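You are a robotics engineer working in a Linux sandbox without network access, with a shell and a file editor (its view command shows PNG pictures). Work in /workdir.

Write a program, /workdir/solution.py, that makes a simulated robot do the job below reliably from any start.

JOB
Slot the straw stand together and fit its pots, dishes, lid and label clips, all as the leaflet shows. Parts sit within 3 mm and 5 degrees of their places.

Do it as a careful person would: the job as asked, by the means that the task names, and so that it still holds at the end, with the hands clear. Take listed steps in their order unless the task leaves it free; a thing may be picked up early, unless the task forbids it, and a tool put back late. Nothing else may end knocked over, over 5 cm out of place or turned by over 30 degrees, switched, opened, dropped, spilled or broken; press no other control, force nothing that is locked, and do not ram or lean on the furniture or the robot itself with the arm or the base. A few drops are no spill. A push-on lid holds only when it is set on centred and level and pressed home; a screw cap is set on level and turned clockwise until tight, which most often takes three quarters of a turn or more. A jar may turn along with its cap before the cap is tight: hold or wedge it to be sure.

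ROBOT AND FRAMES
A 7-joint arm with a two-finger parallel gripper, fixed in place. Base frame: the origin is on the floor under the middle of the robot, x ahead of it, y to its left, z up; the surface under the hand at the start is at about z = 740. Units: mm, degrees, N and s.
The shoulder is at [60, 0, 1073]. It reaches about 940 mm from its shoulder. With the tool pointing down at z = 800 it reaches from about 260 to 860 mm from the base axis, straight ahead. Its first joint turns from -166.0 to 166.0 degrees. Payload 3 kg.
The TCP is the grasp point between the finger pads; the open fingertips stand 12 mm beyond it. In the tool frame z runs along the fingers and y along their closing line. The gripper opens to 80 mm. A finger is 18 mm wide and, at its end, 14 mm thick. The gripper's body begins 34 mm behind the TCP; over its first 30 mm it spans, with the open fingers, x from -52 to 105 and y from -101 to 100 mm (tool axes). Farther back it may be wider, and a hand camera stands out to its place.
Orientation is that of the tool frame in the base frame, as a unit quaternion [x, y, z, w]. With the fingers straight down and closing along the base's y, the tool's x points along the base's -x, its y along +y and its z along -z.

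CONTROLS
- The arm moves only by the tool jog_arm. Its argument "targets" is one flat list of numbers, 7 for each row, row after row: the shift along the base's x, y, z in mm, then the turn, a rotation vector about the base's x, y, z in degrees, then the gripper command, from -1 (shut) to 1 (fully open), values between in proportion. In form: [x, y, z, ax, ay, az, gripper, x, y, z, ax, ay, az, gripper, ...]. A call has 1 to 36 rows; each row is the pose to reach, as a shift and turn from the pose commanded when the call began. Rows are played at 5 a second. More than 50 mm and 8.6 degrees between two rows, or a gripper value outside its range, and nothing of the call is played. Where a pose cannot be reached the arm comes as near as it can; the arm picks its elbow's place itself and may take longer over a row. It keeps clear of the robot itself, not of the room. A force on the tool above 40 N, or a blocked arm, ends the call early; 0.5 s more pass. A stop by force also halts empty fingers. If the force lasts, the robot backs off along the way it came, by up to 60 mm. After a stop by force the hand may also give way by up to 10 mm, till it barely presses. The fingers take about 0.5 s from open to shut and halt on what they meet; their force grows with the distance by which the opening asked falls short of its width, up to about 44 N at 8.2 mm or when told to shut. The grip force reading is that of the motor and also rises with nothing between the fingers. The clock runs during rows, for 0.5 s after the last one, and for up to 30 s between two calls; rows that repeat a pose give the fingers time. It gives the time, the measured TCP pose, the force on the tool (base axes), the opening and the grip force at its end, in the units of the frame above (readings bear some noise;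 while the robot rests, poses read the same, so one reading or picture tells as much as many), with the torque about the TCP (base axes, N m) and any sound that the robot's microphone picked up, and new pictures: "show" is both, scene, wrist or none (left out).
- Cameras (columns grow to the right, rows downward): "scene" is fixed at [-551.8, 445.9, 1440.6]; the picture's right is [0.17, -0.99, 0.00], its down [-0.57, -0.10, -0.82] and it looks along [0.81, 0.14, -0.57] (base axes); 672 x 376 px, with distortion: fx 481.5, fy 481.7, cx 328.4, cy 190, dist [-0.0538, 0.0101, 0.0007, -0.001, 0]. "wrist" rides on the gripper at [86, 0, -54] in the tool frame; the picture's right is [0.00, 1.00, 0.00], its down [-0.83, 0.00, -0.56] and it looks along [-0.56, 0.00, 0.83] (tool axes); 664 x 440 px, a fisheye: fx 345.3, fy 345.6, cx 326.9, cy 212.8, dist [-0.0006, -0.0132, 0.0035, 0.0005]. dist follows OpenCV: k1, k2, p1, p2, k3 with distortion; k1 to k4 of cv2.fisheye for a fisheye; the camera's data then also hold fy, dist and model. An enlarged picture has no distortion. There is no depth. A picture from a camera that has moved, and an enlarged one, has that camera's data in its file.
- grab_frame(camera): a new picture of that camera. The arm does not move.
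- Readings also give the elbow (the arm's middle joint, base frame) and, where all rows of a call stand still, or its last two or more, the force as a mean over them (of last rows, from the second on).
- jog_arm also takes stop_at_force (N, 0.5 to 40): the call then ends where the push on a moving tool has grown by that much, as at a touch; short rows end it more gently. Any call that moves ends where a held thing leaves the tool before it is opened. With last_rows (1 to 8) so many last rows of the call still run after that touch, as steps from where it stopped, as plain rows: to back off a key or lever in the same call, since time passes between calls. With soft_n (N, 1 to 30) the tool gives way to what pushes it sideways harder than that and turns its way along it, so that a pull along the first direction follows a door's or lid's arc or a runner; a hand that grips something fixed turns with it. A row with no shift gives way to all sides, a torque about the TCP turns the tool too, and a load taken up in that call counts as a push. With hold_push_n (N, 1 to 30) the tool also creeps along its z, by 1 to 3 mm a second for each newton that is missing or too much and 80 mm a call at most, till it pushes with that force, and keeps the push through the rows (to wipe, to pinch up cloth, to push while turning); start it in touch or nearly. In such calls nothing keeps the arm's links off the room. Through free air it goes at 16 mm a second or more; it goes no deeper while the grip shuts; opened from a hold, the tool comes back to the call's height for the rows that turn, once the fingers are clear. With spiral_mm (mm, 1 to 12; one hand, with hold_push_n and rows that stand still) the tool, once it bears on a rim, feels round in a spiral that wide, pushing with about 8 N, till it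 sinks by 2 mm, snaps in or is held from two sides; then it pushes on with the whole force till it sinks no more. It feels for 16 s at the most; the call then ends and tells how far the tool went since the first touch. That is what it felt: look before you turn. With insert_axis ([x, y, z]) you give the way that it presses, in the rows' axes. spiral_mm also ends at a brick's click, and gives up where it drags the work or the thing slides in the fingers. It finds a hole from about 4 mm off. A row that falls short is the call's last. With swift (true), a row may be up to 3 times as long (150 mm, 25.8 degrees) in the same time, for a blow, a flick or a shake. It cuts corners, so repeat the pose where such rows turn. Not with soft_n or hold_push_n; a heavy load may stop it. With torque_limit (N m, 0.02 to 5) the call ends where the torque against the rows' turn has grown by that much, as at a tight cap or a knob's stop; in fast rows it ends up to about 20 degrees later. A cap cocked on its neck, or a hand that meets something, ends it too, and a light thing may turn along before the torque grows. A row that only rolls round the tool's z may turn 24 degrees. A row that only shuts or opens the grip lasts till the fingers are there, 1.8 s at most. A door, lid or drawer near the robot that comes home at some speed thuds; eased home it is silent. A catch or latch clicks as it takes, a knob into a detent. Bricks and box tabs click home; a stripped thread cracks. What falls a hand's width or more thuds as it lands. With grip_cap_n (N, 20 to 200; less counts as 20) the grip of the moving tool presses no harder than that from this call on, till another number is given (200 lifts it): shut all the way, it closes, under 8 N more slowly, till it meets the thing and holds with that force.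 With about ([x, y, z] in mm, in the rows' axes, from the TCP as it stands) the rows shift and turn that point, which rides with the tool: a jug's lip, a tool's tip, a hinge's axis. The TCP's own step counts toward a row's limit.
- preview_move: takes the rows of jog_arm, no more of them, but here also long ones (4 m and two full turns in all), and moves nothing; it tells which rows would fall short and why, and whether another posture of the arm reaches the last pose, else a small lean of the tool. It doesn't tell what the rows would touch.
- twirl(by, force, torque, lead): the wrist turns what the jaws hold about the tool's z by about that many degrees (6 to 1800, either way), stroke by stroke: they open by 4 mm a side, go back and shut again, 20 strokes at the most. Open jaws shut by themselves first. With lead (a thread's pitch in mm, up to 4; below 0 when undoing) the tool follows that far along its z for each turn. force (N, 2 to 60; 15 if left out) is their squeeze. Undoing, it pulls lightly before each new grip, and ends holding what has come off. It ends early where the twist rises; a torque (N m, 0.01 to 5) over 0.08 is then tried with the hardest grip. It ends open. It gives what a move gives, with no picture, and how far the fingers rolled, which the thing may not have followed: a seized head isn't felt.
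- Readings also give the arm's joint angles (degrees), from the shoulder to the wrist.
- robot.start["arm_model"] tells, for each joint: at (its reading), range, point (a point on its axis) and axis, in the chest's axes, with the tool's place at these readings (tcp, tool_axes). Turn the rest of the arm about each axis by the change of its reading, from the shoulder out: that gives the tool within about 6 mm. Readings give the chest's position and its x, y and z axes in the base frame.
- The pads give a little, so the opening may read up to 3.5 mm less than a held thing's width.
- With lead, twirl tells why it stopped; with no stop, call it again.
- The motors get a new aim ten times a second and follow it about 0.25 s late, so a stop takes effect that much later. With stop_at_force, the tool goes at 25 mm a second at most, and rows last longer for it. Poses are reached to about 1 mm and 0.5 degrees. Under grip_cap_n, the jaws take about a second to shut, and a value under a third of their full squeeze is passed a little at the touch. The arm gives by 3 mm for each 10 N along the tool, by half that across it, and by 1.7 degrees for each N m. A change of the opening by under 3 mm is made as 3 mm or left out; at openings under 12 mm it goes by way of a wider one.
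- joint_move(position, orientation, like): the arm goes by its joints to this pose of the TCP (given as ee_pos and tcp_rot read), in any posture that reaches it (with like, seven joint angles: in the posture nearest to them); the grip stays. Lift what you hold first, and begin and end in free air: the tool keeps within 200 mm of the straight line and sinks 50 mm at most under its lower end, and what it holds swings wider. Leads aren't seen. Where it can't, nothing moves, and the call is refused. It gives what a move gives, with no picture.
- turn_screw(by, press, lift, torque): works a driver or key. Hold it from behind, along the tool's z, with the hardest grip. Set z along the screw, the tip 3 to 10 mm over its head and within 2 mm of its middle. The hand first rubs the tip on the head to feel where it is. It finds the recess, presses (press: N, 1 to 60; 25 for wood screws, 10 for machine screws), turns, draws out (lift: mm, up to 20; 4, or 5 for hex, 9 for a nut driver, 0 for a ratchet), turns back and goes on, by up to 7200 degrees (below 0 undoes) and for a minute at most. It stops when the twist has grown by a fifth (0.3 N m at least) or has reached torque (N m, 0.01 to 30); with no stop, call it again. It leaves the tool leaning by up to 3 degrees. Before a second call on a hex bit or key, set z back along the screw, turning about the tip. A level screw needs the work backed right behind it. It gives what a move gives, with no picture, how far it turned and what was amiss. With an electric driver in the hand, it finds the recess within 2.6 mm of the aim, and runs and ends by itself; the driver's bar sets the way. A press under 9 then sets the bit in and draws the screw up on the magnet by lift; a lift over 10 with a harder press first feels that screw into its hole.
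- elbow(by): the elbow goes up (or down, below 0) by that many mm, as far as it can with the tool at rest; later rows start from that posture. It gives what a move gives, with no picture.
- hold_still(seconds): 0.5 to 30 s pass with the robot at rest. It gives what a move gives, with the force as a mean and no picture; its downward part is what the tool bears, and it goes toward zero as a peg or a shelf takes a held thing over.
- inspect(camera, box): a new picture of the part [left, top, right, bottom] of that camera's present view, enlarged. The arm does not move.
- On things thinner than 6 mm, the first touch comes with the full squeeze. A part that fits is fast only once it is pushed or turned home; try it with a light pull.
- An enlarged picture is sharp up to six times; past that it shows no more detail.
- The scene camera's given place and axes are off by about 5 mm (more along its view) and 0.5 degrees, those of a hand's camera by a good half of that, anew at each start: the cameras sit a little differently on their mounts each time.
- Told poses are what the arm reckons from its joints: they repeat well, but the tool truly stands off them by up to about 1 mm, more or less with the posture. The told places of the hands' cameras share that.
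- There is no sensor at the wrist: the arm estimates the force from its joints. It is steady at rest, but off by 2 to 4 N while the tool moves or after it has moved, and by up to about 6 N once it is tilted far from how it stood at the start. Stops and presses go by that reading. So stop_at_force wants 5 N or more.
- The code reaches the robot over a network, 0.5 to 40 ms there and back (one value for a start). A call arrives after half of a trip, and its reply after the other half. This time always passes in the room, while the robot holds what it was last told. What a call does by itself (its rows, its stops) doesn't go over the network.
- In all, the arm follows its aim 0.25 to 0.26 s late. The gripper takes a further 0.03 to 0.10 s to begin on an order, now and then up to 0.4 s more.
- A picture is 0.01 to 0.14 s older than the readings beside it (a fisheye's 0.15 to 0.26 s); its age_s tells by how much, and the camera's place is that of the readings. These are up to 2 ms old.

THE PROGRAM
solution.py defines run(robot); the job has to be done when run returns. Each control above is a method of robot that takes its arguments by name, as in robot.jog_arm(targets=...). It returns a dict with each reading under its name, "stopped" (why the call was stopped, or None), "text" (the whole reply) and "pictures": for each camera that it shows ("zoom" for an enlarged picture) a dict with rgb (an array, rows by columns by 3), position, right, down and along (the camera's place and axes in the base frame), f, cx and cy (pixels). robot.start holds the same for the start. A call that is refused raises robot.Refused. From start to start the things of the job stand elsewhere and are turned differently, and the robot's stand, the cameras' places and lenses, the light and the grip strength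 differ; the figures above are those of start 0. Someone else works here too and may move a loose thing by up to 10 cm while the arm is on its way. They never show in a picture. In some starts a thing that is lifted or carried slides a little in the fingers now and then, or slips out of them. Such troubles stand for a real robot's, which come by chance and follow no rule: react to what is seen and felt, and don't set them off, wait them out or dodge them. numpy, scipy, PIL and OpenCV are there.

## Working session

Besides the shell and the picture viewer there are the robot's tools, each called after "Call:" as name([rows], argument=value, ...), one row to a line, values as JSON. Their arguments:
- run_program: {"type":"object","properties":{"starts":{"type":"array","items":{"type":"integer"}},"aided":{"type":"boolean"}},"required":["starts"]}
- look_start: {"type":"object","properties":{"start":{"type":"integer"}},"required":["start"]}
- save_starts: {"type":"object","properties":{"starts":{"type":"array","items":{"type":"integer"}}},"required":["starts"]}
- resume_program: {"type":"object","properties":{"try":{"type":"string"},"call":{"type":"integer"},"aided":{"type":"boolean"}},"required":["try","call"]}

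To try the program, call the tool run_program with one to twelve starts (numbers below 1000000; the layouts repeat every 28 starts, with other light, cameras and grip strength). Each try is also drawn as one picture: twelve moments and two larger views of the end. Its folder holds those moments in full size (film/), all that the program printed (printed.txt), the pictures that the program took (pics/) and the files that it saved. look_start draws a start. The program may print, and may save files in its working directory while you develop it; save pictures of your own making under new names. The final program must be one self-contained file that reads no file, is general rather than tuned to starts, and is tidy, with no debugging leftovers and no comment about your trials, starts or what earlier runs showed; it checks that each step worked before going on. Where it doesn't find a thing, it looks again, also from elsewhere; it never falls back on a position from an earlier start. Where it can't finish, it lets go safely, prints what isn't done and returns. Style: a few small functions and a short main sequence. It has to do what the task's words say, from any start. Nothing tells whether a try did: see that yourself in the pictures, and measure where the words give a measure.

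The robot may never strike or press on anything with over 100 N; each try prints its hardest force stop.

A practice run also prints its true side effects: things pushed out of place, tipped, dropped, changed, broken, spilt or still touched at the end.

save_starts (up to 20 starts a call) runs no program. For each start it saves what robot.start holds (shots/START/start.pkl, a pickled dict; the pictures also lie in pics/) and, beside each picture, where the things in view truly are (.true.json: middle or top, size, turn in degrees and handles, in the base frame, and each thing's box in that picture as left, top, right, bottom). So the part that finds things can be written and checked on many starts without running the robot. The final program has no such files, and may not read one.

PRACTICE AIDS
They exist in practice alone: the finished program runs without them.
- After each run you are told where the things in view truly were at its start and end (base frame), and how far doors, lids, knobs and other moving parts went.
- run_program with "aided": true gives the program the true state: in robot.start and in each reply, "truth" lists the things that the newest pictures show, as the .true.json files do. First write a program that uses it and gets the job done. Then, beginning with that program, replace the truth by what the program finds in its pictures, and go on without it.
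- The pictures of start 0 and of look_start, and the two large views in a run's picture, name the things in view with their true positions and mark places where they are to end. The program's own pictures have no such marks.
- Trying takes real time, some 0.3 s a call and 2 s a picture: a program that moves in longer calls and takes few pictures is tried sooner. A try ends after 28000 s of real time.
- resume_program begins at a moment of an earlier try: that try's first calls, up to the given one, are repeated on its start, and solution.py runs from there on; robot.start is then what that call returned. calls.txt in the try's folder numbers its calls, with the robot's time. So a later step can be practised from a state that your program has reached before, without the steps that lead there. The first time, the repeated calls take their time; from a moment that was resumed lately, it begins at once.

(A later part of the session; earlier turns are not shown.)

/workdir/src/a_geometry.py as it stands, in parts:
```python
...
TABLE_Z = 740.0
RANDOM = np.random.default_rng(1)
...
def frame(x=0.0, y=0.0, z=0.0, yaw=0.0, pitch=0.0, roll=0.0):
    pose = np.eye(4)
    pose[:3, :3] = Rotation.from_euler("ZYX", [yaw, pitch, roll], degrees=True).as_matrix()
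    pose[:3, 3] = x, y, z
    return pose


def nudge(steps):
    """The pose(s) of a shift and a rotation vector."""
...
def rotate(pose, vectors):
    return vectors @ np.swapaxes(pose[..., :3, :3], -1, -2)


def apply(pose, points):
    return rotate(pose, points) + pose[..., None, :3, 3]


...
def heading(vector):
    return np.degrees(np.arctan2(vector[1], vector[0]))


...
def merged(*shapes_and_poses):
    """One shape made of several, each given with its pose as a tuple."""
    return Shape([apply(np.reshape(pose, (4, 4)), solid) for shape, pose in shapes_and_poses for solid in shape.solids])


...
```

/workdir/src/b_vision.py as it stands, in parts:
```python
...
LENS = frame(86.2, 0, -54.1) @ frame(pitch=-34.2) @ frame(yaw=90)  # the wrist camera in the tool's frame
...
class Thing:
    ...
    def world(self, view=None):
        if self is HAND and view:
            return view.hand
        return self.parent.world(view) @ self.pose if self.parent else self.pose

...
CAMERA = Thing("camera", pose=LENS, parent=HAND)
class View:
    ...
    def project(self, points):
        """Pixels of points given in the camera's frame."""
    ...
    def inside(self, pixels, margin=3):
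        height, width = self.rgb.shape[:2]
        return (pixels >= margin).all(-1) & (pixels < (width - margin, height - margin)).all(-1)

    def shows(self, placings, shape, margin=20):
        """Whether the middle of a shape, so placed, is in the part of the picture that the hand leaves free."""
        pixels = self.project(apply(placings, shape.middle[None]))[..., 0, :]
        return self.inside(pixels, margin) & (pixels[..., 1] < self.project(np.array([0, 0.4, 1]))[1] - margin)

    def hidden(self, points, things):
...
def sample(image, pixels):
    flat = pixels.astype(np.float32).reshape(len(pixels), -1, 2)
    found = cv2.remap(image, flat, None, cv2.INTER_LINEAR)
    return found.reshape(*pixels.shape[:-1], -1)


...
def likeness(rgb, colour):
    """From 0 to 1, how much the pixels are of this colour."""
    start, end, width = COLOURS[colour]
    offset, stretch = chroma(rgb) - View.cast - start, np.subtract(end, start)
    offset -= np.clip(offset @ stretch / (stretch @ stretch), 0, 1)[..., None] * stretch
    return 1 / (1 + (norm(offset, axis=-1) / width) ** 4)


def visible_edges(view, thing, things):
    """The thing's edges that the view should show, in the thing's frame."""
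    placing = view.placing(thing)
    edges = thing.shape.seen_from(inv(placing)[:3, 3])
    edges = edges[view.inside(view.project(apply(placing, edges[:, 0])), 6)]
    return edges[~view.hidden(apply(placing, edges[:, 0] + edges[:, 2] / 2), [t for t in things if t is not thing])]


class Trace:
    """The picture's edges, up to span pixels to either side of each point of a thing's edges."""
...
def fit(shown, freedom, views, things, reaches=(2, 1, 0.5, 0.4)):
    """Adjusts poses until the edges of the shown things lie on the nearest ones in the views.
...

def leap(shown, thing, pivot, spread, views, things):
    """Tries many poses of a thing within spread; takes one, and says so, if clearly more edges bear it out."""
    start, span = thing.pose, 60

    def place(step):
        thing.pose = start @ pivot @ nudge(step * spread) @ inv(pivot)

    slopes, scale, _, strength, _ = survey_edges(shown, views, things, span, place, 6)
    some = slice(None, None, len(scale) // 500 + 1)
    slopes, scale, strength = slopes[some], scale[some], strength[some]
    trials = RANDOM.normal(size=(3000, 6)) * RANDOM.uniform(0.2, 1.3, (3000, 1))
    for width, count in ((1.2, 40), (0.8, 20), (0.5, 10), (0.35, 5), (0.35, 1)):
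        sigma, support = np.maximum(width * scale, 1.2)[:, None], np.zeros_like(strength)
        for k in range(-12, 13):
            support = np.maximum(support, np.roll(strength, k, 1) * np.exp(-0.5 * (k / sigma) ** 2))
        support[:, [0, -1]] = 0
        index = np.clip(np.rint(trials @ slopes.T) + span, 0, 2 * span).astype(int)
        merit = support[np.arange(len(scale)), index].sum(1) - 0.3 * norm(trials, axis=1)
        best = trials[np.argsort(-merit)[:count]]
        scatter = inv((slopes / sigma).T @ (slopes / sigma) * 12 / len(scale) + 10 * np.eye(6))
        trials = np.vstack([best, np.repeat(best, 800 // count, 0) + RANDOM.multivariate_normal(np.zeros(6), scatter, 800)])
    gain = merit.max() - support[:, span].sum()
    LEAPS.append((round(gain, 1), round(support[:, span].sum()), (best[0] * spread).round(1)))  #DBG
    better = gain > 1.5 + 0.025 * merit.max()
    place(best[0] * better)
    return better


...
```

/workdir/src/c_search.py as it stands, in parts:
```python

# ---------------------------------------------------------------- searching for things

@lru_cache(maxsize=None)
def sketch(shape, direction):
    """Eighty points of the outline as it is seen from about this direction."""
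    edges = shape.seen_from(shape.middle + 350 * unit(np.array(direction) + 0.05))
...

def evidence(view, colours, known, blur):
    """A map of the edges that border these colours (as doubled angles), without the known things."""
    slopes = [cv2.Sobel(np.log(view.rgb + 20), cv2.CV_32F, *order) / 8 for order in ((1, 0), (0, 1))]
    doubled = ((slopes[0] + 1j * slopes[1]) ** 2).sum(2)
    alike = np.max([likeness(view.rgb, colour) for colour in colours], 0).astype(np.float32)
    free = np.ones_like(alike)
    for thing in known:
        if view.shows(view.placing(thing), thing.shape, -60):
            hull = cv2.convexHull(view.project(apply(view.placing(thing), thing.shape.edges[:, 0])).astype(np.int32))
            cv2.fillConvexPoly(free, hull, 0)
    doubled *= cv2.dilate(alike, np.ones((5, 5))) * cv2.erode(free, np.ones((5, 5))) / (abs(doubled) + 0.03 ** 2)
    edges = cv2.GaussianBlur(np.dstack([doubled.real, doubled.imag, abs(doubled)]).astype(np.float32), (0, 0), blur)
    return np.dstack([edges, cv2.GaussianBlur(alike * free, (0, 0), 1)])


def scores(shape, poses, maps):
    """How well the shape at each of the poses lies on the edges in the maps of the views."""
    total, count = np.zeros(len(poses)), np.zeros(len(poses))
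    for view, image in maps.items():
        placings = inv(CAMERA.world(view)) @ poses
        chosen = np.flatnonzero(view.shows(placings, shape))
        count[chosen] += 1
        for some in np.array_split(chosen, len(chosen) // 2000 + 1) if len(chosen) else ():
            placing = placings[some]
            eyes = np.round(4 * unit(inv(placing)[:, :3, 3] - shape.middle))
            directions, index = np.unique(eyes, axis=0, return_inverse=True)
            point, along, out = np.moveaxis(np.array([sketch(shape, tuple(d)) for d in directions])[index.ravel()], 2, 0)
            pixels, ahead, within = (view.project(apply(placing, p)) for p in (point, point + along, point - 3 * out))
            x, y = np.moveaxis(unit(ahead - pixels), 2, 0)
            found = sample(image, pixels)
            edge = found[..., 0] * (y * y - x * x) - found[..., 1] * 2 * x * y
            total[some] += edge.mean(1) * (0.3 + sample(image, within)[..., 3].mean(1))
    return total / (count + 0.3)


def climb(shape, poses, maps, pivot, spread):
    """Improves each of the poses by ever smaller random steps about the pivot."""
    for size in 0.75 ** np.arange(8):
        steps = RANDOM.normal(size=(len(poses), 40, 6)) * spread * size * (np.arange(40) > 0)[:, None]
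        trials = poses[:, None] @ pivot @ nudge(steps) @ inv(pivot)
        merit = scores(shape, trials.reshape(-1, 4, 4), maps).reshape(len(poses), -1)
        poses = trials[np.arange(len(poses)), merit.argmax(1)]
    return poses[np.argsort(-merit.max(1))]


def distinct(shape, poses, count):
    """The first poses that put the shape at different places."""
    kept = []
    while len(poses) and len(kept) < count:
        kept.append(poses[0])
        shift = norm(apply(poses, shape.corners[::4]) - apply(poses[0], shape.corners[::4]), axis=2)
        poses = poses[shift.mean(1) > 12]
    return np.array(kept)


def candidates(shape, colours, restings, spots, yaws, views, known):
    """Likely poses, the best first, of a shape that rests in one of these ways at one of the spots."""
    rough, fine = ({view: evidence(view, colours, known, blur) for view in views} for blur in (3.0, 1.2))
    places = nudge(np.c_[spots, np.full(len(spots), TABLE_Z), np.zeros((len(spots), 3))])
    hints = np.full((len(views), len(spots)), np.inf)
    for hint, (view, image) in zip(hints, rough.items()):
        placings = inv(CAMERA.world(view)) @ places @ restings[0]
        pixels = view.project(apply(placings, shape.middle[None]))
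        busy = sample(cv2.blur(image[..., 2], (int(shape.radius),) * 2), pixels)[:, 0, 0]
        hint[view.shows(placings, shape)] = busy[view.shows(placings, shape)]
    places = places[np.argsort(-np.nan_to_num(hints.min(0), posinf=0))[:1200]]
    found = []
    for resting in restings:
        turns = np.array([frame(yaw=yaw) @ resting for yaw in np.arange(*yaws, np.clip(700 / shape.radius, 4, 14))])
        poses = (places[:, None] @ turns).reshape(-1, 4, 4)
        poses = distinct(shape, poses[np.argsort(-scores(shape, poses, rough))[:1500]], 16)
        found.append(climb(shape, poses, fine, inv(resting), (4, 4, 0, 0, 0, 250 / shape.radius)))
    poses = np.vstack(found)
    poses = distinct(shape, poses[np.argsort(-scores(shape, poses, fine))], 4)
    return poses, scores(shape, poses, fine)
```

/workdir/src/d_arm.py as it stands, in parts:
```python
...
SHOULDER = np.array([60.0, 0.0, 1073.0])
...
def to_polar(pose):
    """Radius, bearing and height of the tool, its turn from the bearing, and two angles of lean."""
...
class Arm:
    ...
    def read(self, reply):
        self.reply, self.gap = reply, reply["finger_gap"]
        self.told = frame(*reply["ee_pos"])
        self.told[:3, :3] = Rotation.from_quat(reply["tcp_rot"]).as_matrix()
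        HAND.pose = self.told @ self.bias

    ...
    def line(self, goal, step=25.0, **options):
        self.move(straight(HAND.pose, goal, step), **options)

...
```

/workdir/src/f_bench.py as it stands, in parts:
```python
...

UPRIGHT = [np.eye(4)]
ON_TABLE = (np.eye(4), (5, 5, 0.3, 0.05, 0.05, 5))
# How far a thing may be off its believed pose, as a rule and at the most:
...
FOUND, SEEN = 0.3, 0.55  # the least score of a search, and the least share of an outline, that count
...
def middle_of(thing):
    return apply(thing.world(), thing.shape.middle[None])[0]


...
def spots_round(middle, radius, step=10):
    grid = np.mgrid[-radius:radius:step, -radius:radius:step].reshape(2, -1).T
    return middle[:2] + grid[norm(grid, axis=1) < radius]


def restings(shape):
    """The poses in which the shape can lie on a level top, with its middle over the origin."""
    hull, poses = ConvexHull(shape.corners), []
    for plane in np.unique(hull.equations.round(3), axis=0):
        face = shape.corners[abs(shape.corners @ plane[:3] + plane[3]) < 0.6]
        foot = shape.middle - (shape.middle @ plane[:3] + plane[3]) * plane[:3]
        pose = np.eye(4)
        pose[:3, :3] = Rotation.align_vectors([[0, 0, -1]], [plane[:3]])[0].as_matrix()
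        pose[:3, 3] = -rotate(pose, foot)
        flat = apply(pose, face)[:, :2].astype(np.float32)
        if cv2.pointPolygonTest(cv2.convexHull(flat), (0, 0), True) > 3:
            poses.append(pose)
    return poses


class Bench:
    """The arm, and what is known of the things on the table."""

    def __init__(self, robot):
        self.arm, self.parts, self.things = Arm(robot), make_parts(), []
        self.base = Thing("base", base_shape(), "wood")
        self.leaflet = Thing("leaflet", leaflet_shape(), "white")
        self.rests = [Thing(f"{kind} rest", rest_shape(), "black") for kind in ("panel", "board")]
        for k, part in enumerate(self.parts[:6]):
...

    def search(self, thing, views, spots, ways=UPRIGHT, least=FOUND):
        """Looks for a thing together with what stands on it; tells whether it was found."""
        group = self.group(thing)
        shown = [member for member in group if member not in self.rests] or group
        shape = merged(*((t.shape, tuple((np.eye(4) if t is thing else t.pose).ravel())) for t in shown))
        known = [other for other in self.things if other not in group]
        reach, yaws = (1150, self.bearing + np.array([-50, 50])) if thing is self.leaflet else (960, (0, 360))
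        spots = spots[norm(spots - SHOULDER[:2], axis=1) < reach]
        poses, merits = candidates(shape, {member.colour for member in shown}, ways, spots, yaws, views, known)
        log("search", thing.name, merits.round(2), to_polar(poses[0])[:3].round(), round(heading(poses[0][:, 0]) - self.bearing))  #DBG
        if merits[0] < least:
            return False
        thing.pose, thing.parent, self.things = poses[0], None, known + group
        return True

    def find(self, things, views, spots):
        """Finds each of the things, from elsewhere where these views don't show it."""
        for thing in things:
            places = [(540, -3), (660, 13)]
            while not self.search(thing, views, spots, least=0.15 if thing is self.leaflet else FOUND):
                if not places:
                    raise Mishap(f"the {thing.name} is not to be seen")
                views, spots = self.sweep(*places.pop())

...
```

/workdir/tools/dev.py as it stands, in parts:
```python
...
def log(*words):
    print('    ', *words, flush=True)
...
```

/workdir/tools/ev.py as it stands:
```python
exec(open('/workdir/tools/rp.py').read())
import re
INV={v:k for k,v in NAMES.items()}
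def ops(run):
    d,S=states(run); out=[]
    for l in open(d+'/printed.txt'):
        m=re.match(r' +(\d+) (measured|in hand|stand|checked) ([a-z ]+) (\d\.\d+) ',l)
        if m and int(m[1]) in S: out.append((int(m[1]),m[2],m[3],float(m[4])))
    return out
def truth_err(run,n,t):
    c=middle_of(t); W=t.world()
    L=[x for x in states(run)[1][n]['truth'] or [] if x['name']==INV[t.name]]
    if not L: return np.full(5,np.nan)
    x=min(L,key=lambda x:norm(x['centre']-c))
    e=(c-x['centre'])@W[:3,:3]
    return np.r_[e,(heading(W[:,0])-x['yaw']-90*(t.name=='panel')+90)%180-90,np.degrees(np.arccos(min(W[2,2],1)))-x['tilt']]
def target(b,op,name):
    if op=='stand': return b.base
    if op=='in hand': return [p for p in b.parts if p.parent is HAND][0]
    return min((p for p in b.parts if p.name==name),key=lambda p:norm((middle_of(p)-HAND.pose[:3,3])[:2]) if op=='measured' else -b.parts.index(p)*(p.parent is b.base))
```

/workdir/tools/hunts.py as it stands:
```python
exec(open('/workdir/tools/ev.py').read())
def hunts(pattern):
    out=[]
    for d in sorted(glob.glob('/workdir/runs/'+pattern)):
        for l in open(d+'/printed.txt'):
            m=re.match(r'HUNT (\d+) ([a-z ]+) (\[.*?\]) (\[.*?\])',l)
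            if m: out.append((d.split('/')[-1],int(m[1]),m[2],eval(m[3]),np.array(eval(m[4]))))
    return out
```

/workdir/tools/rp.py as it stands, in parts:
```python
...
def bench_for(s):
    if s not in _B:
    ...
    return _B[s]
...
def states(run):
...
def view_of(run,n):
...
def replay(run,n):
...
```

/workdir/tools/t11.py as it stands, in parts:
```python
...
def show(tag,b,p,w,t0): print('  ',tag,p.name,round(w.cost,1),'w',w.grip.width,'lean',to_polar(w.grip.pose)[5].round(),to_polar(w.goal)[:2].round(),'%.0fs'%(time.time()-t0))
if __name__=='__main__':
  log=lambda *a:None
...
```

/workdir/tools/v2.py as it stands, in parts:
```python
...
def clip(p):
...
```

View /tmp/m.png

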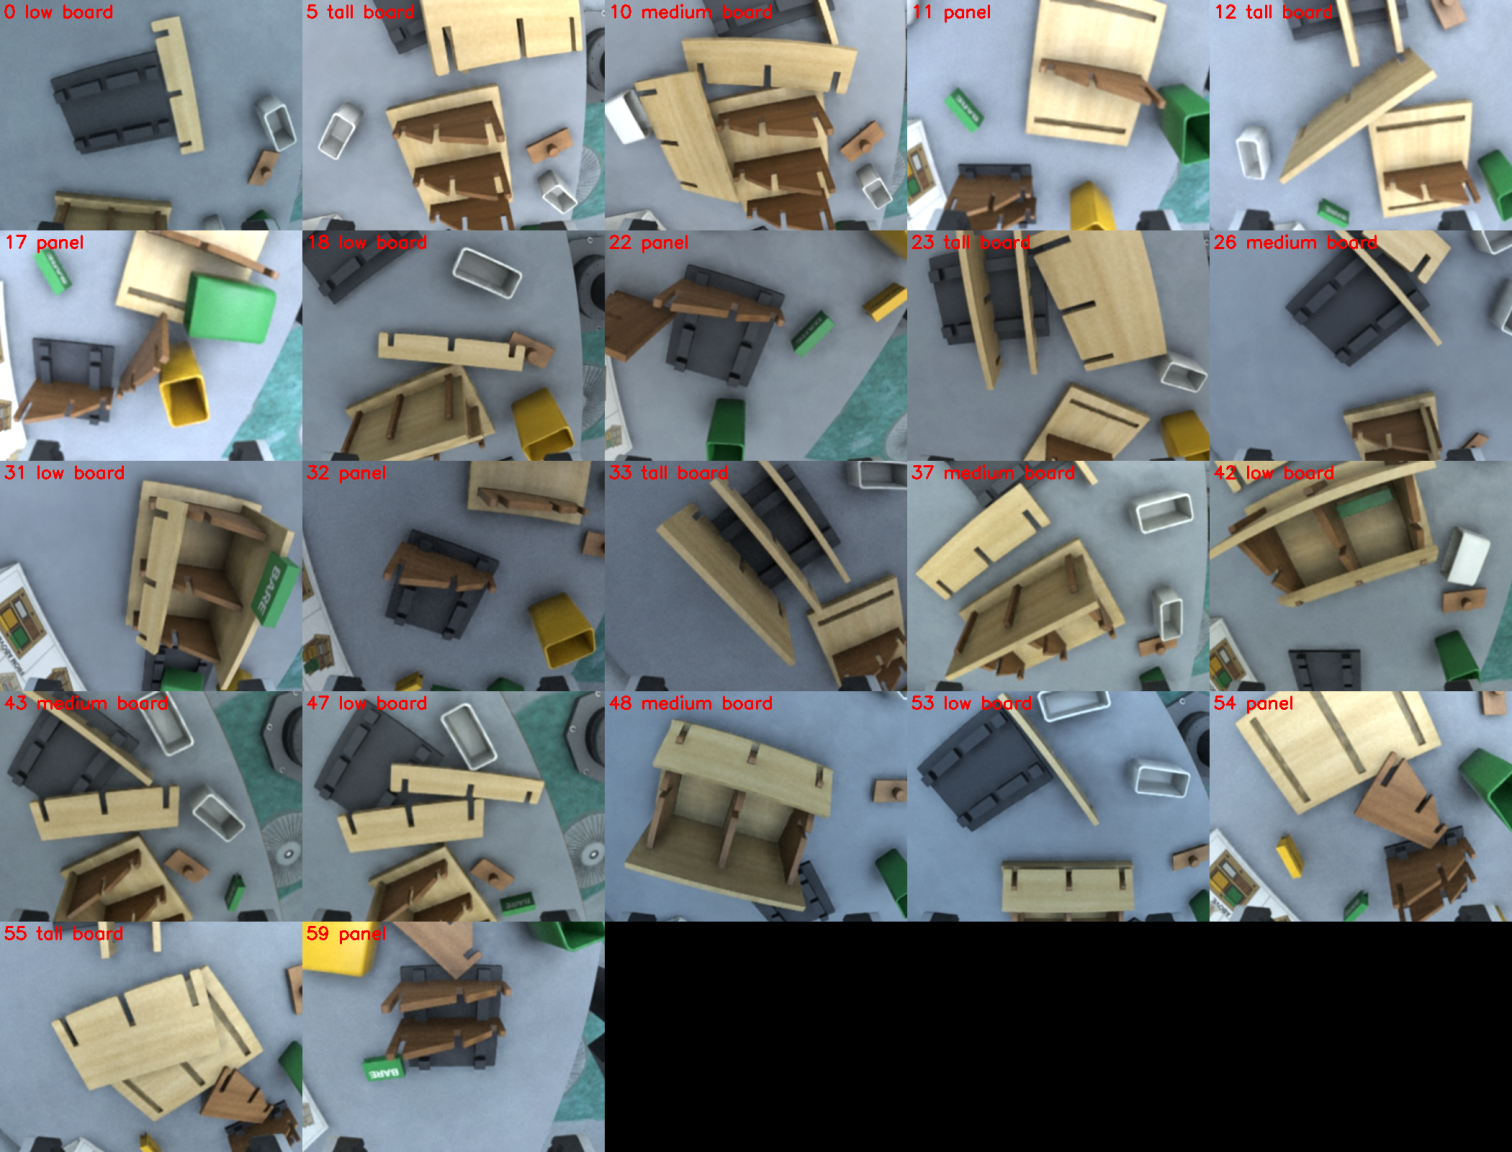

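```bash
cd /workdir && cat > /tmp/fin.py <<'P'
def evidence2(view, colours, known, blur):
    slopes = [cv2.Sobel(np.log(view.rgb + 20), cv2.CV_32F, *order) / 8 for order in ((1, 0), (0, 1))]
    doubled = ((slopes[0] + 1j * slopes[1]) ** 2).sum(2)
    alike = np.max([likeness(view.rgb, colour) for colour in colours], 0).astype(np.float32)
    free, bare = view.masks
    doubled *= cv2.dilate(alike, np.ones((5, 5))) * bare / (abs(doubled) + 0.03 ** 2)
    edges = cv2.GaussianBlur(np.dstack([doubled.real, doubled.imag, abs(doubled)]).astype(np.float32), (0, 0), blur)
    return np.dstack([edges, cv2.GaussianBlur(alike * free, (0, 0), blur / 2)])

def masks(view, known):
    free, bare = np.ones((2, *view.rgb.shape[:2]), np.float32)
    for thing in known:
        placing = view.placing(thing)
        if view.shows(placing, thing.shape, -100):
            hull = cv2.convexHull(view.project(apply(placing, thing.shape.edges[:, 0])).astype(np.int32))
            cv2.fillConvexPoly(free, hull, P_['free'] * (thing.name != 'leaflet'))
            if thing.name == 'leaflet': cv2.fillConvexPoly(bare, hull, 0)
            for point, along, _ in visible_edges(view, thing, known):
                a, b = view.project(apply(placing, point + [[-1.5], [1.5]] * along)).round().astype(int)
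                cv2.line(bare, a, b, 0, 5)
    return free, bare

def climb2(shape, poses, maps, spread, rounds, tries):
    middle = frame(*shape.middle)
    for size in 0.8 ** np.arange(rounds):
        steps = RANDOM.normal(size=(len(poses), tries, 6)) * spread * size * (np.arange(tries) > 0)[:, None]
        steps *= RANDOM.uniform(size=steps.shape) < 0.6
        trials = poses[:, None] @ middle @ nudge(steps) @ inv(middle)
        merit = scores(shape, trials.reshape(-1, 4, 4), maps).reshape(len(poses), -1)
        poses = trials[np.arange(len(poses)), merit.argmax(1)]
    return poses[np.argsort(-merit.max(1))]

P_ = dict(free=0.4, n=30000, spots=1500)
def fallen(shape, colour, near, views, known):
    for view in views: view.masks = masks(view, known)
    levels = [{view: evidence2(view, [colour], known, blur) for view in views} for blur in (6, 3, 1.2)]
    flat = spots_round(near, 260)
    spots = np.vstack([np.c_[flat, np.full(len(flat), TABLE_Z + z)] for z in range(5, 140, 10)])
    hints = []
    for view, image in levels[0].items():
        pixels = view.project(apply(inv(CAMERA.world(view)), spots))
        busy = cv2.GaussianBlur(image[..., 2] * (0.2 + image[..., 3]), (0, 0), shape.radius / 4)
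        hints.append(np.where(view.inside(pixels), sample(busy, pixels[None])[0, :, 0], np.nan))
    hints = np.array(hints); seen = np.isfinite(hints).sum(0)
    hint = np.nansum(np.sqrt(hints), 0) / (seen + 0.5)
    spots = spots[np.argsort(-hint)[:P_['spots']]]
    n = P_['n']
    poses = np.tile(np.eye(4), (n, 1, 1))
    ways = np.array(restings(shape) + [np.eye(4)])[:, :3, :3]
    lean = Rotation.from_rotvec(RANDOM.normal(size=(n, 3)) * (1, 1, 0) * RANDOM.choice([0, 10, 40], (n, 1)), degrees=True)
    poses[:, :3, :3] = (Rotation.from_euler('z', RANDOM.uniform(0, 360, (n, 1)), degrees=True) * lean).as_matrix() @ ways[RANDOM.integers(len(ways), size=n)]
    poses[:, :3, 3] = spots[(RANDOM.uniform(size=n) ** 2 * len(spots)).astype(int)] - rotate(poses, shape.middle[None])[:, 0]
    hull = shape.corners[ConvexHull(shape.corners).vertices]
    poses[:, 2, 3] += np.maximum(TABLE_Z - apply(poses, hull)[..., 2].min(1), 0)
    poses = poses[np.argsort(-scores(shape, poses, levels[0]))]
    for maps, count, size, tries in zip(levels, (150, 40, 12), (10, 5, 2), (16, 30, 40)):
        poses = climb2(shape, distinct(shape, poses[:3000], count), maps, np.repeat([size, 70 * size / shape.radius], 3), 8, tries)
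    poses = distinct(shape, poses, 5)
    return poses, scores(shape, poses, levels[-1])
P
cat > tools/h1.py <<'P'
exec(open('/workdir/tools/hunts.py').read()); exec(open('/tmp/fin.py').read())
H=hunts('018_*'); sel=eval(sys.argv[1]) if len(sys.argv)>1 else range(len(H))
def truth_of(run,nums,part,known):
    L={}
    for n in nums:
        for x in states(run)[1][n]['truth'] or []:
            if x['name']==INV[part.name] and all(norm(middle_of(t)-x['centre'])>15 for t in known if t.name==part.name): L[tuple(x['centre'])]=x
    return list(L.values())
if __name__=='__main__':
  for k in sel:
    run,i,name,nums,near=H[k]; b,v=replay(run,nums[0]); views=[view_of(run,n) for n in nums]; part=b.parts[i]
    t0=time.time(); poses,merit=fallen(part.shape,part.colour,near,views,b.things); t1=time.time()-t0
    T=truth_of(run,nums,part,b.things); res=[]
    for pose,m in zip(poses,merit):
        part.pose,part.parent=pose,None
        share=fit([part],{part:(frame(*part.shape.middle),(5,5,5,5,5,5))},views,b.things,(3,2,1.2,0.8,0.5))
        x=min(T,key=lambda x:norm(middle_of(part)-x['centre'])) if T else None
        e=(norm(middle_of(part)-x['centre']),np.degrees(np.arccos(np.clip(part.pose[2,2],-1,1)))-x['tilt']) if x else (np.nan,np.nan)
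        res.append('%.2f/%.2f%s'%(m,share,'*' if e[0]<3 and abs(e[1])<4 else '(%.0f,%.0f)'%e))
    print(k,name,'tilt',x and x['tilt'],'%.0fs'%t1,' '.join(res),flush=True)
P
export OMP_NUM_THREADS=1; (python3 tools/h1.py 'range(0,30)' > /tmp/o1 2>&1 &  python3 tools/h1.py 'range(30,60)' > /tmp/o2 2>&1; wait); cat /tmp/o1 /tmp/o2 | cut -c1-130
```

```text
0 low board tilt 90 5s 0.82/0.92(3,13) 0.78/0.92(3,13) 0.58/0.79(3,-13) 0.57/0.80* 0.52/0.52(19,-83)
1 yellow clip tilt 90 4s 0.94/0.84* 0.94/0.84* 0.90/0.76* 0.84/0.86(5,19) 0.71/0.50(4,-40)
2 lid tilt 0 5s 0.88/0.78(10,175) 0.88/0.80(10,176) 0.87/0.86(2,5) 0.86/0.86* 0.45/0.56(6,30)
3 dish tilt 89 5s 0.91/0.93* 0.90/0.93* 0.87/0.82* 0.86/0.82* 0.66/0.68(1,41)
4 green pot tilt 89 6s 0.78/0.84* 0.78/0.84* 0.75/0.80(3,3) 0.74/0.80(3,3) 0.49/0.46(4,17)
5 tall board tilt 95 5s 0.48/0.90* 0.45/0.90* 0.36/0.70(2,-10) 0.29/0.44(22,2) 0.26/0.46(25,4)
6 lid tilt 0 5s 0.89/0.77(10,177) 0.89/0.76(10,176) 0.88/0.88(1,7) 0.88/0.82(2,7) 0.61/0.63(7,36)
7 dish tilt 89 4s 0.82/0.90* 0.81/0.80(3,5) 0.79/0.79(2,6) 0.74/0.45(15,-64) 0.74/0.56(19,-67)
8 dish tilt 0 5s 0.86/0.98* 0.85/0.97* 0.72/0.72(5,177) 0.69/0.67(3,167) 0.59/0.64(7,131)
9 yellow pot tilt 89 6s 0.63/0.90* 0.61/0.90* 0.53/0.63* 0.53/0.64* 0.46/0.57(5,7)
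10 medium board tilt 70 6s 0.60/0.86* 0.59/0.72(180,-6) 0.58/0.86* 0.57/0.72(180,-6) 0.42/0.73(180,-6)
11 panel tilt 0 5s 0.21/0.37(32,69) 0.20/0.52(80,32) 0.20/0.37(26,77) 0.20/0.45(46,75) 0.18/0.58(38,120)
12 tall board tilt 0 6s 0.75/0.96* 0.75/0.96* 0.51/0.61(20,3) 0.47/0.56(25,19) 0.47/0.56(25,161)
13 lid tilt 0 4s 0.85/0.87(11,177) 0.85/0.87(11,177) 0.84/0.90(3,6) 0.82/0.83* 0.51/0.26(284,37)
14 green pot tilt 89 5s 0.44/0.70* 0.43/0.67(1,6) 0.39/0.83* 0.31/0.60(29,72) 0.31/0.59(29,72)
15 dish tilt 0 5s 0.96/0.87* 0.96/0.87* 0.83/0.55(7,10) 0.82/0.74(4,175) 0.81/0.74(4,175)
16 yellow pot tilt 0 6s 0.76/0.79* 0.75/0.79* 0.67/0.63(4,177) 0.64/0.66(4,176) 0.43/0.45(21,19)
17 panel tilt 8 6s 0.48/0.86* 0.28/0.52(29,138) 0.24/0.45(21,82) 0.24/0.45(18,89) 0.23/0.45(33,117)
18 low board tilt 72 6s 0.74/0.89* 0.73/0.89* 0.54/0.79(1,35) 0.54/0.77(2,49) 0.46/0.62(14,-63)
19 dish tilt 180 5s 0.81/0.77(4,-179) 0.73/0.62(2,-15) 0.72/0.54(9,-163) 0.71/0.54(9,-163) 0.66/0.55(10,-153)
20 dish tilt 180 6s 0.97/0.88* 0.96/0.88* 0.88/0.81(5,180) 0.86/0.82(5,179) 0.69/0.61(2,-43)
21 yellow pot tilt 0 6s 0.83/0.91* 0.80/0.91* 0.72/0.68(2,179) 0.71/0.70(3,179) 0.63/0.64(5,5)
22 panel tilt 95 5s 0.31/0.46(77,-69) 0.27/0.46(45,-84) 0.26/0.91* 0.25/0.49(38,-77) 0.24/0.58(52,-9)
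23 tall board tilt 80 6s 0.70/0.93* 0.70/0.93* 0.39/0.70(1,20) 0.38/0.71(1,20) 0.30/0.45(32,-40)
24 dish tilt 89 4s 0.79/0.76* 0.78/0.76* 0.78/0.82(5,3) 0.77/0.82(5,2) 0.67/0.53(10,28)
25 dish tilt 0 5s 0.94/0.97* 0.94/0.97* 0.81/0.75(3,175) 0.79/0.77(4,175) 0.73/0.67(4,167)
26 medium board tilt 111 5s 0.79/0.84(3,6) 0.79/0.85(3,6) 0.55/0.69(3,-48) 0.54/0.69(3,-48) 0.48/0.43(47,-48)
27 dish tilt 89 5s 0.87/0.91* 0.86/0.91* 0.84/0.80(1,5) 0.84/0.79(1,5) 0.67/0.66(10,5)
28 green pot tilt 89 4s 0.22/0.49(287,14) 0.21/0.49(276,31) 0.20/0.48(282,27) 0.20/0.48(310,38) 0.20/0.41(253,33)
29 green clip tilt 0 4s 0.21/0.56(300,137) 0.20/0.68(271,24) 0.19/0.52(299,135) 0.19/0.52(280,135) 0.18/0.44(277,90)
30 lid tilt 0 5s 0.81/0.90(4,5) 0.80/0.89(4,5) 0.73/0.77(12,173) 0.64/0.61(15,128) 0.62/0.61(15,130)
31 low board tilt 48 6s 0.28/0.94* 0.26/0.79(1,84) 0.21/0.72(10,-25) 0.20/0.52(48,-42) 0.18/0.48(50,124)
32 panel tilt 0 5s 0.36/0.86* 0.22/0.60(30,91) 0.19/0.45(39,78) 0.18/0.48(20,91) 0.18/0.44(34,123)
33 tall board tilt 0 6s 0.62/0.97* 0.61/0.97* 0.47/0.63(29,26) 0.45/0.70(30,26) 0.45/0.62(39,153)
34 dish tilt 0 5s 0.89/0.93* 0.88/0.94* 0.74/0.69(5,173) 0.74/0.69(5,173) 0.56/0.63(8,128)
35 yellow clip tilt 0 4s 0.94/0.84* 0.92/0.84* 0.72/0.63(2,180) 0.71/0.63(2,180) 0.46/0.41(1,143)
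36 green pot tilt 61 6s 0.39/0.81* 0.38/0.81* 0.38/0.77(2,62) 0.37/0.76(2,62) 0.21/0.65(14,61)
37 medium board tilt 81 5s 0.59/0.94* 0.58/0.93* 0.41/0.43(54,-24) 0.36/0.71(1,18) 0.35/0.71(1,17)
38 dish tilt 89 5s 0.90/0.94* 0.89/0.93* 0.87/0.83(2,6) 0.87/0.84(2,6) 0.69/0.65(5,-3)
39 yellow pot tilt 0 5s 0.72/0.91* 0.72/0.92* 0.63/0.60(6,6) 0.61/0.57(2,175) 0.59/0.58(2,173)
40 lid tilt 0 5s 0.87/0.89* 0.86/0.84* 0.81/0.78(11,169) 0.81/0.78(11,170) 0.46/0.66(2,148)
41 green clip tilt 0 3s 0.38/0.58(231,90) 0.33/0.56(229,85) 0.33/0.56(230,90) 0.33/0.58(238,77) 0.25/0.57(238,128)
42 low board tilt 43 5s 0.31/0.40(183,68) 0.30/0.36(192,21) 0.30/0.32(182,27) 0.29/0.63(212,18) 0.29/0.38(149,20)
43 medium board tilt 96 6s 0.77/0.87* 0.75/0.87* 0.52/0.71(1,-12) 0.51/0.71(1,-12) 0.37/0.43(50,-82)
44 green clip tilt 0 5s 0.81/0.95* 0.81/0.95* 0.65/0.75(1,180) 0.65/0.75(1,180) 0.51/0.78(1,8)
45 dish tilt 89 3s 0.50/0.21(1030,62) 0.49/0.63(1030,1) 0.48/0.53(1037,5) 0.48/0.36(1042,42) 0.47/0.43(1029,6)
46 green pot tilt 0 6s 0.94/0.65* 0.93/0.65* 0.85/0.66(3,177) 0.83/0.66(3,177) 0.55/0.56(9,10)
47 low board tilt 86 6s 0.72/0.87(2,-8) 0.70/0.84(3,-11) 0.53/0.72(2,10) 0.53/0.73(2,11) 0.48/0.62(120,-76)
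48 medium board tilt 39 6s 0.38/0.96* 0.18/0.64(15,-26) 0.18/0.57(8,114) 0.17/0.65(17,-23) 0.17/0.56(29,-19)
49 lid tilt 0 5s 0.86/0.87* 0.86/0.90* 0.81/0.76(10,169) 0.80/0.76(10,169) 0.29/0.50(8,105)
50 dish tilt 0 5s 0.89/0.84* 0.87/0.84* 0.81/0.75(2,173) 0.80/0.74(2,175) 0.61/0.61(25,178)
Traceback (most recent call last):
  File "/workdir/tools/h1.py", line 16, in <module>
    share=fit([part],{part:(frame(*part.shape.middle),(5,5,5,5,5,5))},views,b.things,(3,2,1.2,0.8,0.5))
  File "/workdir/src/b_vision.py", line 159, in fit
    slopes, scale, outline, strength, offsets = survey_edges(shown, views, things, int(6 + 8 * reach), place, len(steps))
                                                ~~~~~~~~~~~~^^^^^^^^^^^^^^^^^^^^^^^^^^^^^^^^^^^^^^^^^^^^^^^^^^^^^^^^^^^^^
  File "/workdir/src/b_vision.py", line 138, in survey_edges
    raise Lost(shown[0], f"the {shown[0].name} is out of sight")
Lost: the yellow clip is out of sight
```

```bash
cd /workdir && cp -r src /tmp/src_v16 && python3 - <<'P'
s=open('src/c_search.py').read()
a=s.index('def evidence('); b=s.index('def scores(')
s=s[:a]+'''def unexplained(view, known, through):
    """Masks of the edges and of the areas that are not the known things'; their areas count by through."""
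    edges, areas = np.ones((2, *view.rgb.shape[:2]), np.float32)
    for thing in known:
        placing = view.placing(thing)
        if view.shows(placing, thing.shape, -100):
            hull = cv2.convexHull(view.project(apply(placing, thing.shape.edges[:, 0])).astype(np.int32))
            lines = [hull]
            if through and thing.name != "leaflet":
                seen = visible_edges(view, thing, known)
                lines = list(view.project(apply(placing, seen[:, :1] + [[-1.5], [1.5]] * seen[:, 1:2])).astype(np.int32))
            cv2.fillPoly(edges, lines, 0)
            cv2.fillPoly(areas, [hull], through)
    return cv2.erode(edges, np.ones((5, 5))), areas


def evidence(views, colours, known, blurs, through=0.0):
    """For each blur, a map of each view: new edges that border these colours (as doubled angles), and the colours."""
    levels = [{} for _ in blurs]
    for view in views:
        slopes = [cv2.Sobel(np.log(view.rgb + 20), cv2.CV_32F, *order) / 8 for order in ((1, 0), (0, 1))]
        doubled = ((slopes[0] + 1j * slopes[1]) ** 2).sum(2)
        alike = np.max([likeness(view.rgb, colour) for colour in colours], 0).astype(np.float32)
        edges, areas = unexplained(view, known, through)
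        doubled *= cv2.dilate(alike, np.ones((5, 5))) * edges / (abs(doubled) + 0.03 ** 2)
        layers = np.dstack([doubled.real, doubled.imag, abs(doubled)]).astype(np.float32)
        for maps, blur in zip(levels, blurs):
            maps[view] = np.dstack([cv2.GaussianBlur(layers, (0, 0), blur), cv2.GaussianBlur(alike * areas, (0, 0), blur / 2)])
    return levels


'''+s[b:]
a=s.index('def climb('); b=s.index('def distinct(')
s=s[:a]+'''def climb(shape, poses, maps, pivot, spread, tries=40):
    """Improves each of the poses by ever smaller random steps about the pivot."""
    for size in 0.78 ** np.arange(8):
        steps = RANDOM.normal(size=(len(poses), tries, 6)) * spread * size * (np.arange(tries) > 0)[:, None]
        trials = poses[:, None] @ pivot @ nudge(steps * (RANDOM.random(steps.shape) < 0.7)) @ inv(pivot)
        merit = scores(shape, trials.reshape(-1, 4, 4), maps).reshape(len(poses), -1)
        poses = trials[np.arange(len(poses)), merit.argmax(1)]
    return poses[np.argsort(-merit.max(1))]


'''+s[b:]
a=s.index('def candidates(')
s=s[:a]+'''def busiest(shape, spots, heights, maps):
    """The points, at these heights over the spots, round which the views agree on most new edges."""
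    points = np.vstack([np.c_[spots, np.full(len(spots), TABLE_Z + height)] for height in heights])
    total, count = np.zeros(len(points)), np.zeros(len(points))
    for view, image in maps.items():
        pixels = view.project(apply(inv(CAMERA.world(view)), points))
        busy = cv2.GaussianBlur(image[..., 2] * (0.2 + image[..., 3]), (0, 0), shape.radius / 4)
        seen = view.clear(pixels, 10)
        total[seen] += np.sqrt(busy[tuple(pixels[seen, ::-1].astype(int).T)])
        count += seen
    return points[np.argsort(-total / (count + 0.5))[:1400]]


def standing_poses(shape, colours, spots, yaws, views, known):
    """The likeliest pose of a shape that stands upright at one of the spots, and its score."""
    rough, fine = evidence(views, colours, known, (3.0, 1.2))
    middles = busiest(shape, spots, shape.middle[2:], rough)
    turns = [frame(yaw=yaw) @ frame(*-shape.middle) for yaw in np.arange(*yaws, np.clip(700 / shape.radius, 4, 14))]
    poses = (nudge(np.c_[middles, 0 * middles])[:, None] @ turns).reshape(-1, 4, 4)
    poses = distinct(shape, poses[np.argsort(-scores(shape, poses, rough))[:1500]], 16)
    poses = climb(shape, poses, fine, np.eye(4), (4, 4, 0, 0, 0, 250 / shape.radius))
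    return poses[0], scores(shape, poses[:1], fine)[0]


def fallen_poses(shape, colour, spots, views, known, count=60000):
    """Likely poses of a shape that lies in any way, and on anything, at one of the spots."""
    levels = evidence(views, [colour], known, (6.0, 3.0, 1.2), through=0.4)
    middles = busiest(shape, spots, range(5, 160, 10), levels[0])
    middles = middles[(RANDOM.random(count) ** 2 * len(middles)).astype(int)]
    tilts = RANDOM.normal(size=(count, 6)) * (0, 0, 0, 1, 1, 0) * RANDOM.choice([0, 10, 40], (count, 1))
    places = nudge(np.c_[middles, np.zeros((count, 2)), RANDOM.uniform(0, 360, count)])
    poses = places @ nudge(tilts) @ RANDOM.choice(QUARTER_TURNS, count) @ frame(*-shape.middle)
    poses[:, 2, 3] += np.maximum(TABLE_Z - apply(poses, shape.corners[::3])[..., 2].min(1), 0)
    poses = poses[np.argsort(-scores(shape, poses, levels[0]))[:4000]]
    for maps, kept, size, tries in zip(levels, (250, 60, 24), (10, 5, 2), (16, 30, 40)):
        spread = np.repeat([size, 70 * size / shape.radius], 3)
        poses = climb(shape, distinct(shape, poses, kept), maps, frame(*shape.middle), spread, tries)
    return distinct(shape, poses, 8)
'''
s=s.replace('''# ---------------------------------------------------------------- searching for things
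''','''# ---------------------------------------------------------------- searching for things

QUARTER_TURNS = nudge(np.c_[np.zeros((24, 3)), Rotation.create_group("O").as_rotvec(degrees=True)])

''')
s=s.replace("def standing_poses(","def standing_pose(")
open('src/c_search.py','w').write(s)

s=open('src/b_vision.py').read()
s=s.replace('''    def shows(self, placings, shape, margin=20):
        """Whether the middle of a shape, so placed, is in the part of the picture that the hand leaves free."""
        pixels = self.project(apply(placings, shape.middle[None]))[..., 0, :]
        return self.inside(pixels, margin) & (pixels[..., 1] < self.project(np.array([0, 0.4, 1]))[1] - margin)
''','''    def clear(self, pixels, margin):
        """Whether the pixels are in the part of the picture that the hand leaves free."""
        return self.inside(pixels, margin) & (pixels[..., 1] < self.project(np.array([0, 0.4, 1]))[1] - margin)

    def shows(self, placings, shape, margin=20):
        return self.clear(self.project(apply(placings, shape.middle[None]))[..., 0, :], margin)
''')
s=s.replace('''def leap(shown''','''def support(thing, views, things):
    """By how many points the thing's edges that the views bear out outweigh those that are missing."""
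    traces = [Trace(view, thing, edges, 6) for view in views if len(edges := visible_edges(view, thing, things))]
    total = 0.0
    for trace in traces:
        near = abs(trace.offsets) < 2.5 * np.hypot(0.15 * trace.scale, 0.4)[:, None]
        found = (near * trace.strength).max(1) > 0.04
        total += np.where(found, 1, np.where(trace.outline, -2, -0.5)).sum()
    return total


def leap(shown''')
open('src/b_vision.py','w').write(s)

s=open('src/f_bench.py').read()
a=s.index('    def search(self'); b=s.index('    def find(self')
s=s[:a]+'''    def search(self, thing, views, spots, least=FOUND):
        """Looks for an upright thing together with what stands on it; tells whether it was found."""
        group = self.group(thing)
        shown = [member for member in group if member not in self.rests] or group
        shape = merged(*((t.shape, tuple((np.eye(4) if t is thing else t.pose).ravel())) for t in shown))
        known = [other for other in self.things if other not in group]
        reach, yaws = (1150, self.bearing + np.array([-50, 50])) if thing is self.leaflet else (960, (0, 360))
        spots = spots[norm(spots - SHOULDER[:2], axis=1) < reach]
        pose, merit = standing_pose(shape, {member.colour for member in shown}, spots, yaws, views, known)
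        log("search", thing.name, np.round([merit], 2), to_polar(pose)[:3].round(), round(heading(pose[:, 0]) - self.bearing))  #DBG
        if merit < least:
            return False
        thing.pose, thing.parent, self.things = pose, None, known + group
        return True

'''+s[b:]
a=s.index('def restings('); b=s.index('class Bench')
s=s[:a]+s[b:]
s=s.replace("UPRIGHT = [np.eye(4)]\n","")
open('src/f_bench.py','w').write(s)
P
cat > tools/h2.py <<'P'
# survey search regression against the poses that the runs settled on
exec(open('/workdir/tools/ev.py').read())
log=lambda *a:None
for run in sys.argv[1:]:
    d,S=states(run); n0=min(n for n in S if all(k for _,_,k in S[n]['things']))
    if n0!=13: print(run,'skip',n0); continue
    b,_=replay(run,n0); every=[b.base,b.leaflet]+b.rests+b.parts; ref={t:middle_of(t) for t in every}; cam=CAMERA.pose
    b.bearing=bench_for(int(run.split('start')[1])).bearing if 0 else to_polar(S[4]['hand'])[1]-5
    views=[view_of(run,n) for n in range(1,8)]; spots=spots_round(SHOULDER,1150); o=spots-SHOULDER[:2]; spots=spots[(norm(o,axis=1)>300)&(abs(heading(o.T)-b.bearing)<62)]
    b.things=[]; out=[]; t0=time.time(); M=[]
    log=lambda *a:M.append(a[2][0])
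    for k,t in enumerate([*b.rests[::-1],b.base,*b.rests,*b.parts[6:8],*b.parts[10:],b.leaflet,*b.parts[8:10]]):
        CAMERA.pose=LENS if k<3 else cam
        b.search(t,views,spots,0.1); e=min(norm(middle_of(t)-ref[u]) for u in every if u.name==t.name)
        out.append('%.2f'%M[-1]+('' if e<6 else '(%s %.0f)'%(t.name,e)))
    print(run,' '.join(out),'%.0fs'%(time.time()-t0),flush=True)
P
export OMP_NUM_THREADS=1; R=$(ls runs | grep "^01[468]_"); (python3 tools/h2.py $(echo "$R" | sed -n '1~2p') > /tmp/o1 2>&1 &  python3 tools/h2.py $(echo "$R" | sed -n '2~2p') > /tmp/o2 2>&1; wait); cat /tmp/o1 /tmp/o2 | cut -c1-150
```

```text
014_start29 0.64 0.50 0.76 0.61 0.71 0.89 0.80 0.77 0.80 0.81 0.38 0.82 0.64 33s
014_start35 0.67 0.60 0.94 0.66 0.71 0.87 0.71 0.79 0.78 0.78 0.44 0.91 0.83 32s
016_start28 0.62 0.47 0.84 0.53 0.63 0.84 0.71 0.75 0.75 0.72 0.38 0.70 0.67 35s
016_start32 0.72 0.60 0.94 0.63 0.75 0.88 0.77 0.80 0.76 0.61 0.43 0.92 0.86 30s
016_start34 0.69 0.62 0.84 0.63 0.68 0.90 0.76 0.78 0.75 0.72 0.34 0.95 0.79 33s
016_start39 0.76 0.63 0.95 0.63 0.77 0.93 0.50 0.78 0.68 0.77 0.41 0.93 0.89 36s
016_start41 0.73 0.50 0.94 0.51 0.75 0.75 0.64 0.66 0.67 0.63 0.37(leaflet 12) 0.96 0.90 34s
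018_start56 0.73 0.50 0.91 0.51 0.73 0.79 0.78 0.70 0.72 0.83 0.29(leaflet 37) 0.80 0.71 35s
018_start58 0.65 0.52 0.72 0.59 0.72 0.74 0.64 0.60 0.78 0.59 0.36 0.93 0.84 35s
018_start60 0.69 0.53 0.74 0.66 0.75 0.84 0.56 0.77 0.72 0.65 0.42 0.92 0.81 33s
018_start62 0.65 0.57 0.78 0.59 0.67 0.88 0.78 0.75 0.75 0.74 0.33 0.96 0.83 33s
018_start65 0.67 0.57 0.94(base 6) 0.58 0.67 0.89 0.73 0.78 0.65 0.72 0.23(leaflet 111) 0.87 0.81 32s
018_start67 0.63 0.53 0.94 0.53 0.64 0.93 0.58 0.81 0.79 0.76 0.42 0.89 0.66 33s
014_start31 0.74 0.56 0.98 0.56 0.73 0.91 0.68 0.80 0.83 0.84 0.40 0.94 0.92 35s
014_start43 0.68 0.52 0.90 0.55 0.72 0.89 0.75 0.68 0.77 0.72 0.35 0.95 0.62 31s
016_start30 0.66 0.49 0.81 0.49 0.66 0.79 0.80 0.78 0.81 0.68 0.24(leaflet 99) 0.93 0.87 33s
016_start33 0.67 0.45 0.79 0.56 0.77 0.87 0.77 0.64 0.45 0.68 0.47 0.77 0.74 32s
016_start36 0.71 0.60 0.71 0.68 0.83 0.89 0.95 0.80 0.82 0.79 0.40 0.91 0.79 33s
016_start40 0.62 0.50 0.88 0.54 0.64 0.85 0.65 0.80 0.77 0.80 0.46 0.87 0.83 36s
016_start63 0.53 0.41 0.79 0.57 0.63 0.86 0.80 0.79 0.79 0.78 0.46 0.88 0.79 33s
018_start57 0.78 0.51 0.83 0.51 0.76 0.90 0.65 0.83 0.80 0.70 0.20(leaflet 110) 0.81 0.76 33s
018_start59 0.79 0.68 0.87 0.70 0.79 0.91 0.62 0.68 0.70 0.73 0.33 0.90 0.83 33s
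018_start61 0.68 0.60 0.80 0.61 0.69 0.86 0.76 0.67 0.37 0.80 0.45 0.85 0.82 34s
018_start64 0.70 0.62 0.93 0.63 0.72 0.77 0.72 0.79 0.78 0.76 0.41 0.80 0.64 32s
018_start66 0.80 0.64 0.85 0.65 0.80 0.78 0.75 0.73 0.68 0.66 0.45 0.91 0.78 33s
018_start68 0.67 0.42 0.96 0.50 0.69 0.79 0.51 0.78 0.74 0.79 0.41 0.84 0.82 33s
```

```bash
cd /workdir && sed -i 's/return points\[np.argsort(-total \/ (count + 0.5))\[:1400\]\]/return points[np.argsort(-total \/ (count + 0.5))[:int(900 + (shape.radius \/ 3.5) ** 2)]]/' src/c_search.py && export OMP_NUM_THREADS=1; (python3 tools/h2.py 018_start56 018_start65 016_start41 > /tmp/o1 2>&1 &  python3 tools/h2.py 016_start30 018_start57 018_start61 > /tmp/o2 2>&1; wait); cat /tmp/o1 /tmp/o2 | cut -c1-150; grep -h "search leaflet" runs/018_start{56,65,57}/printed.txt runs/016_start30/printed.txt; grep -h "TRUTH leaflet" runs/018_start{56,65,57}/printed.txt runs/016_start30/printed.txt | cut -c1-100
```

```text
018_start56 0.73 0.50 0.91 0.51 0.73 0.79 0.78 0.70 0.72 0.83 0.54 0.80 0.71 47s
018_start65 0.67 0.57 0.94(base 6) 0.58 0.67 0.89 0.73 0.78 0.65 0.72 0.40 0.87 0.81 43s
016_start41 0.73 0.50 0.94 0.51 0.75 0.75 0.64 0.66 0.67 0.63 0.37 0.96 0.90 44s
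016_start30 0.66 0.49 0.81 0.49 0.66 0.79 0.80 0.78 0.81 0.68 0.41 0.93 0.87 44s
018_start57 0.78 0.51 0.84 0.51 0.76 0.90 0.65 0.83 0.80 0.70 0.42 0.81 0.76 42s
018_start61 0.68 0.60 0.80 0.61 0.69 0.86 0.76 0.67 0.37 0.80 0.45 0.85 0.82 45s
     search leaflet [0.54 0.49 0.41 0.29] [930.  78. 740.] -22
     search leaflet [0.4  0.35 0.34 0.26] [978.  12. 740.] 26
     search leaflet [0.42 0.34 0.32 0.26] [999.  61. 740.] 12
     search leaflet [0.41 0.39 0.33 0.32] [887.  65. 740.] 2
   TRUTH leaflet  off [28. -2.  0.] at [278.0, 930.0, 873.0] yaw -39.0 tilt 0 believed 0 pic 14
   TRUTH leaflet  off [27. -0.  1.] at [1042.0, 219.0, 873.0] yaw -72.0 tilt 0 believed 0 pic 14
   TRUTH leaflet  off [22.  1.  0.] at [562.0, 890.0, 873.0] yaw -37.0 tilt 0 believed 0 pic 14
   TRUTH leaflet  off [23.  2.  0.] at [454.0, 821.0, 873.0] yaw -41.0 tilt 0 believed 0 pic 14
```

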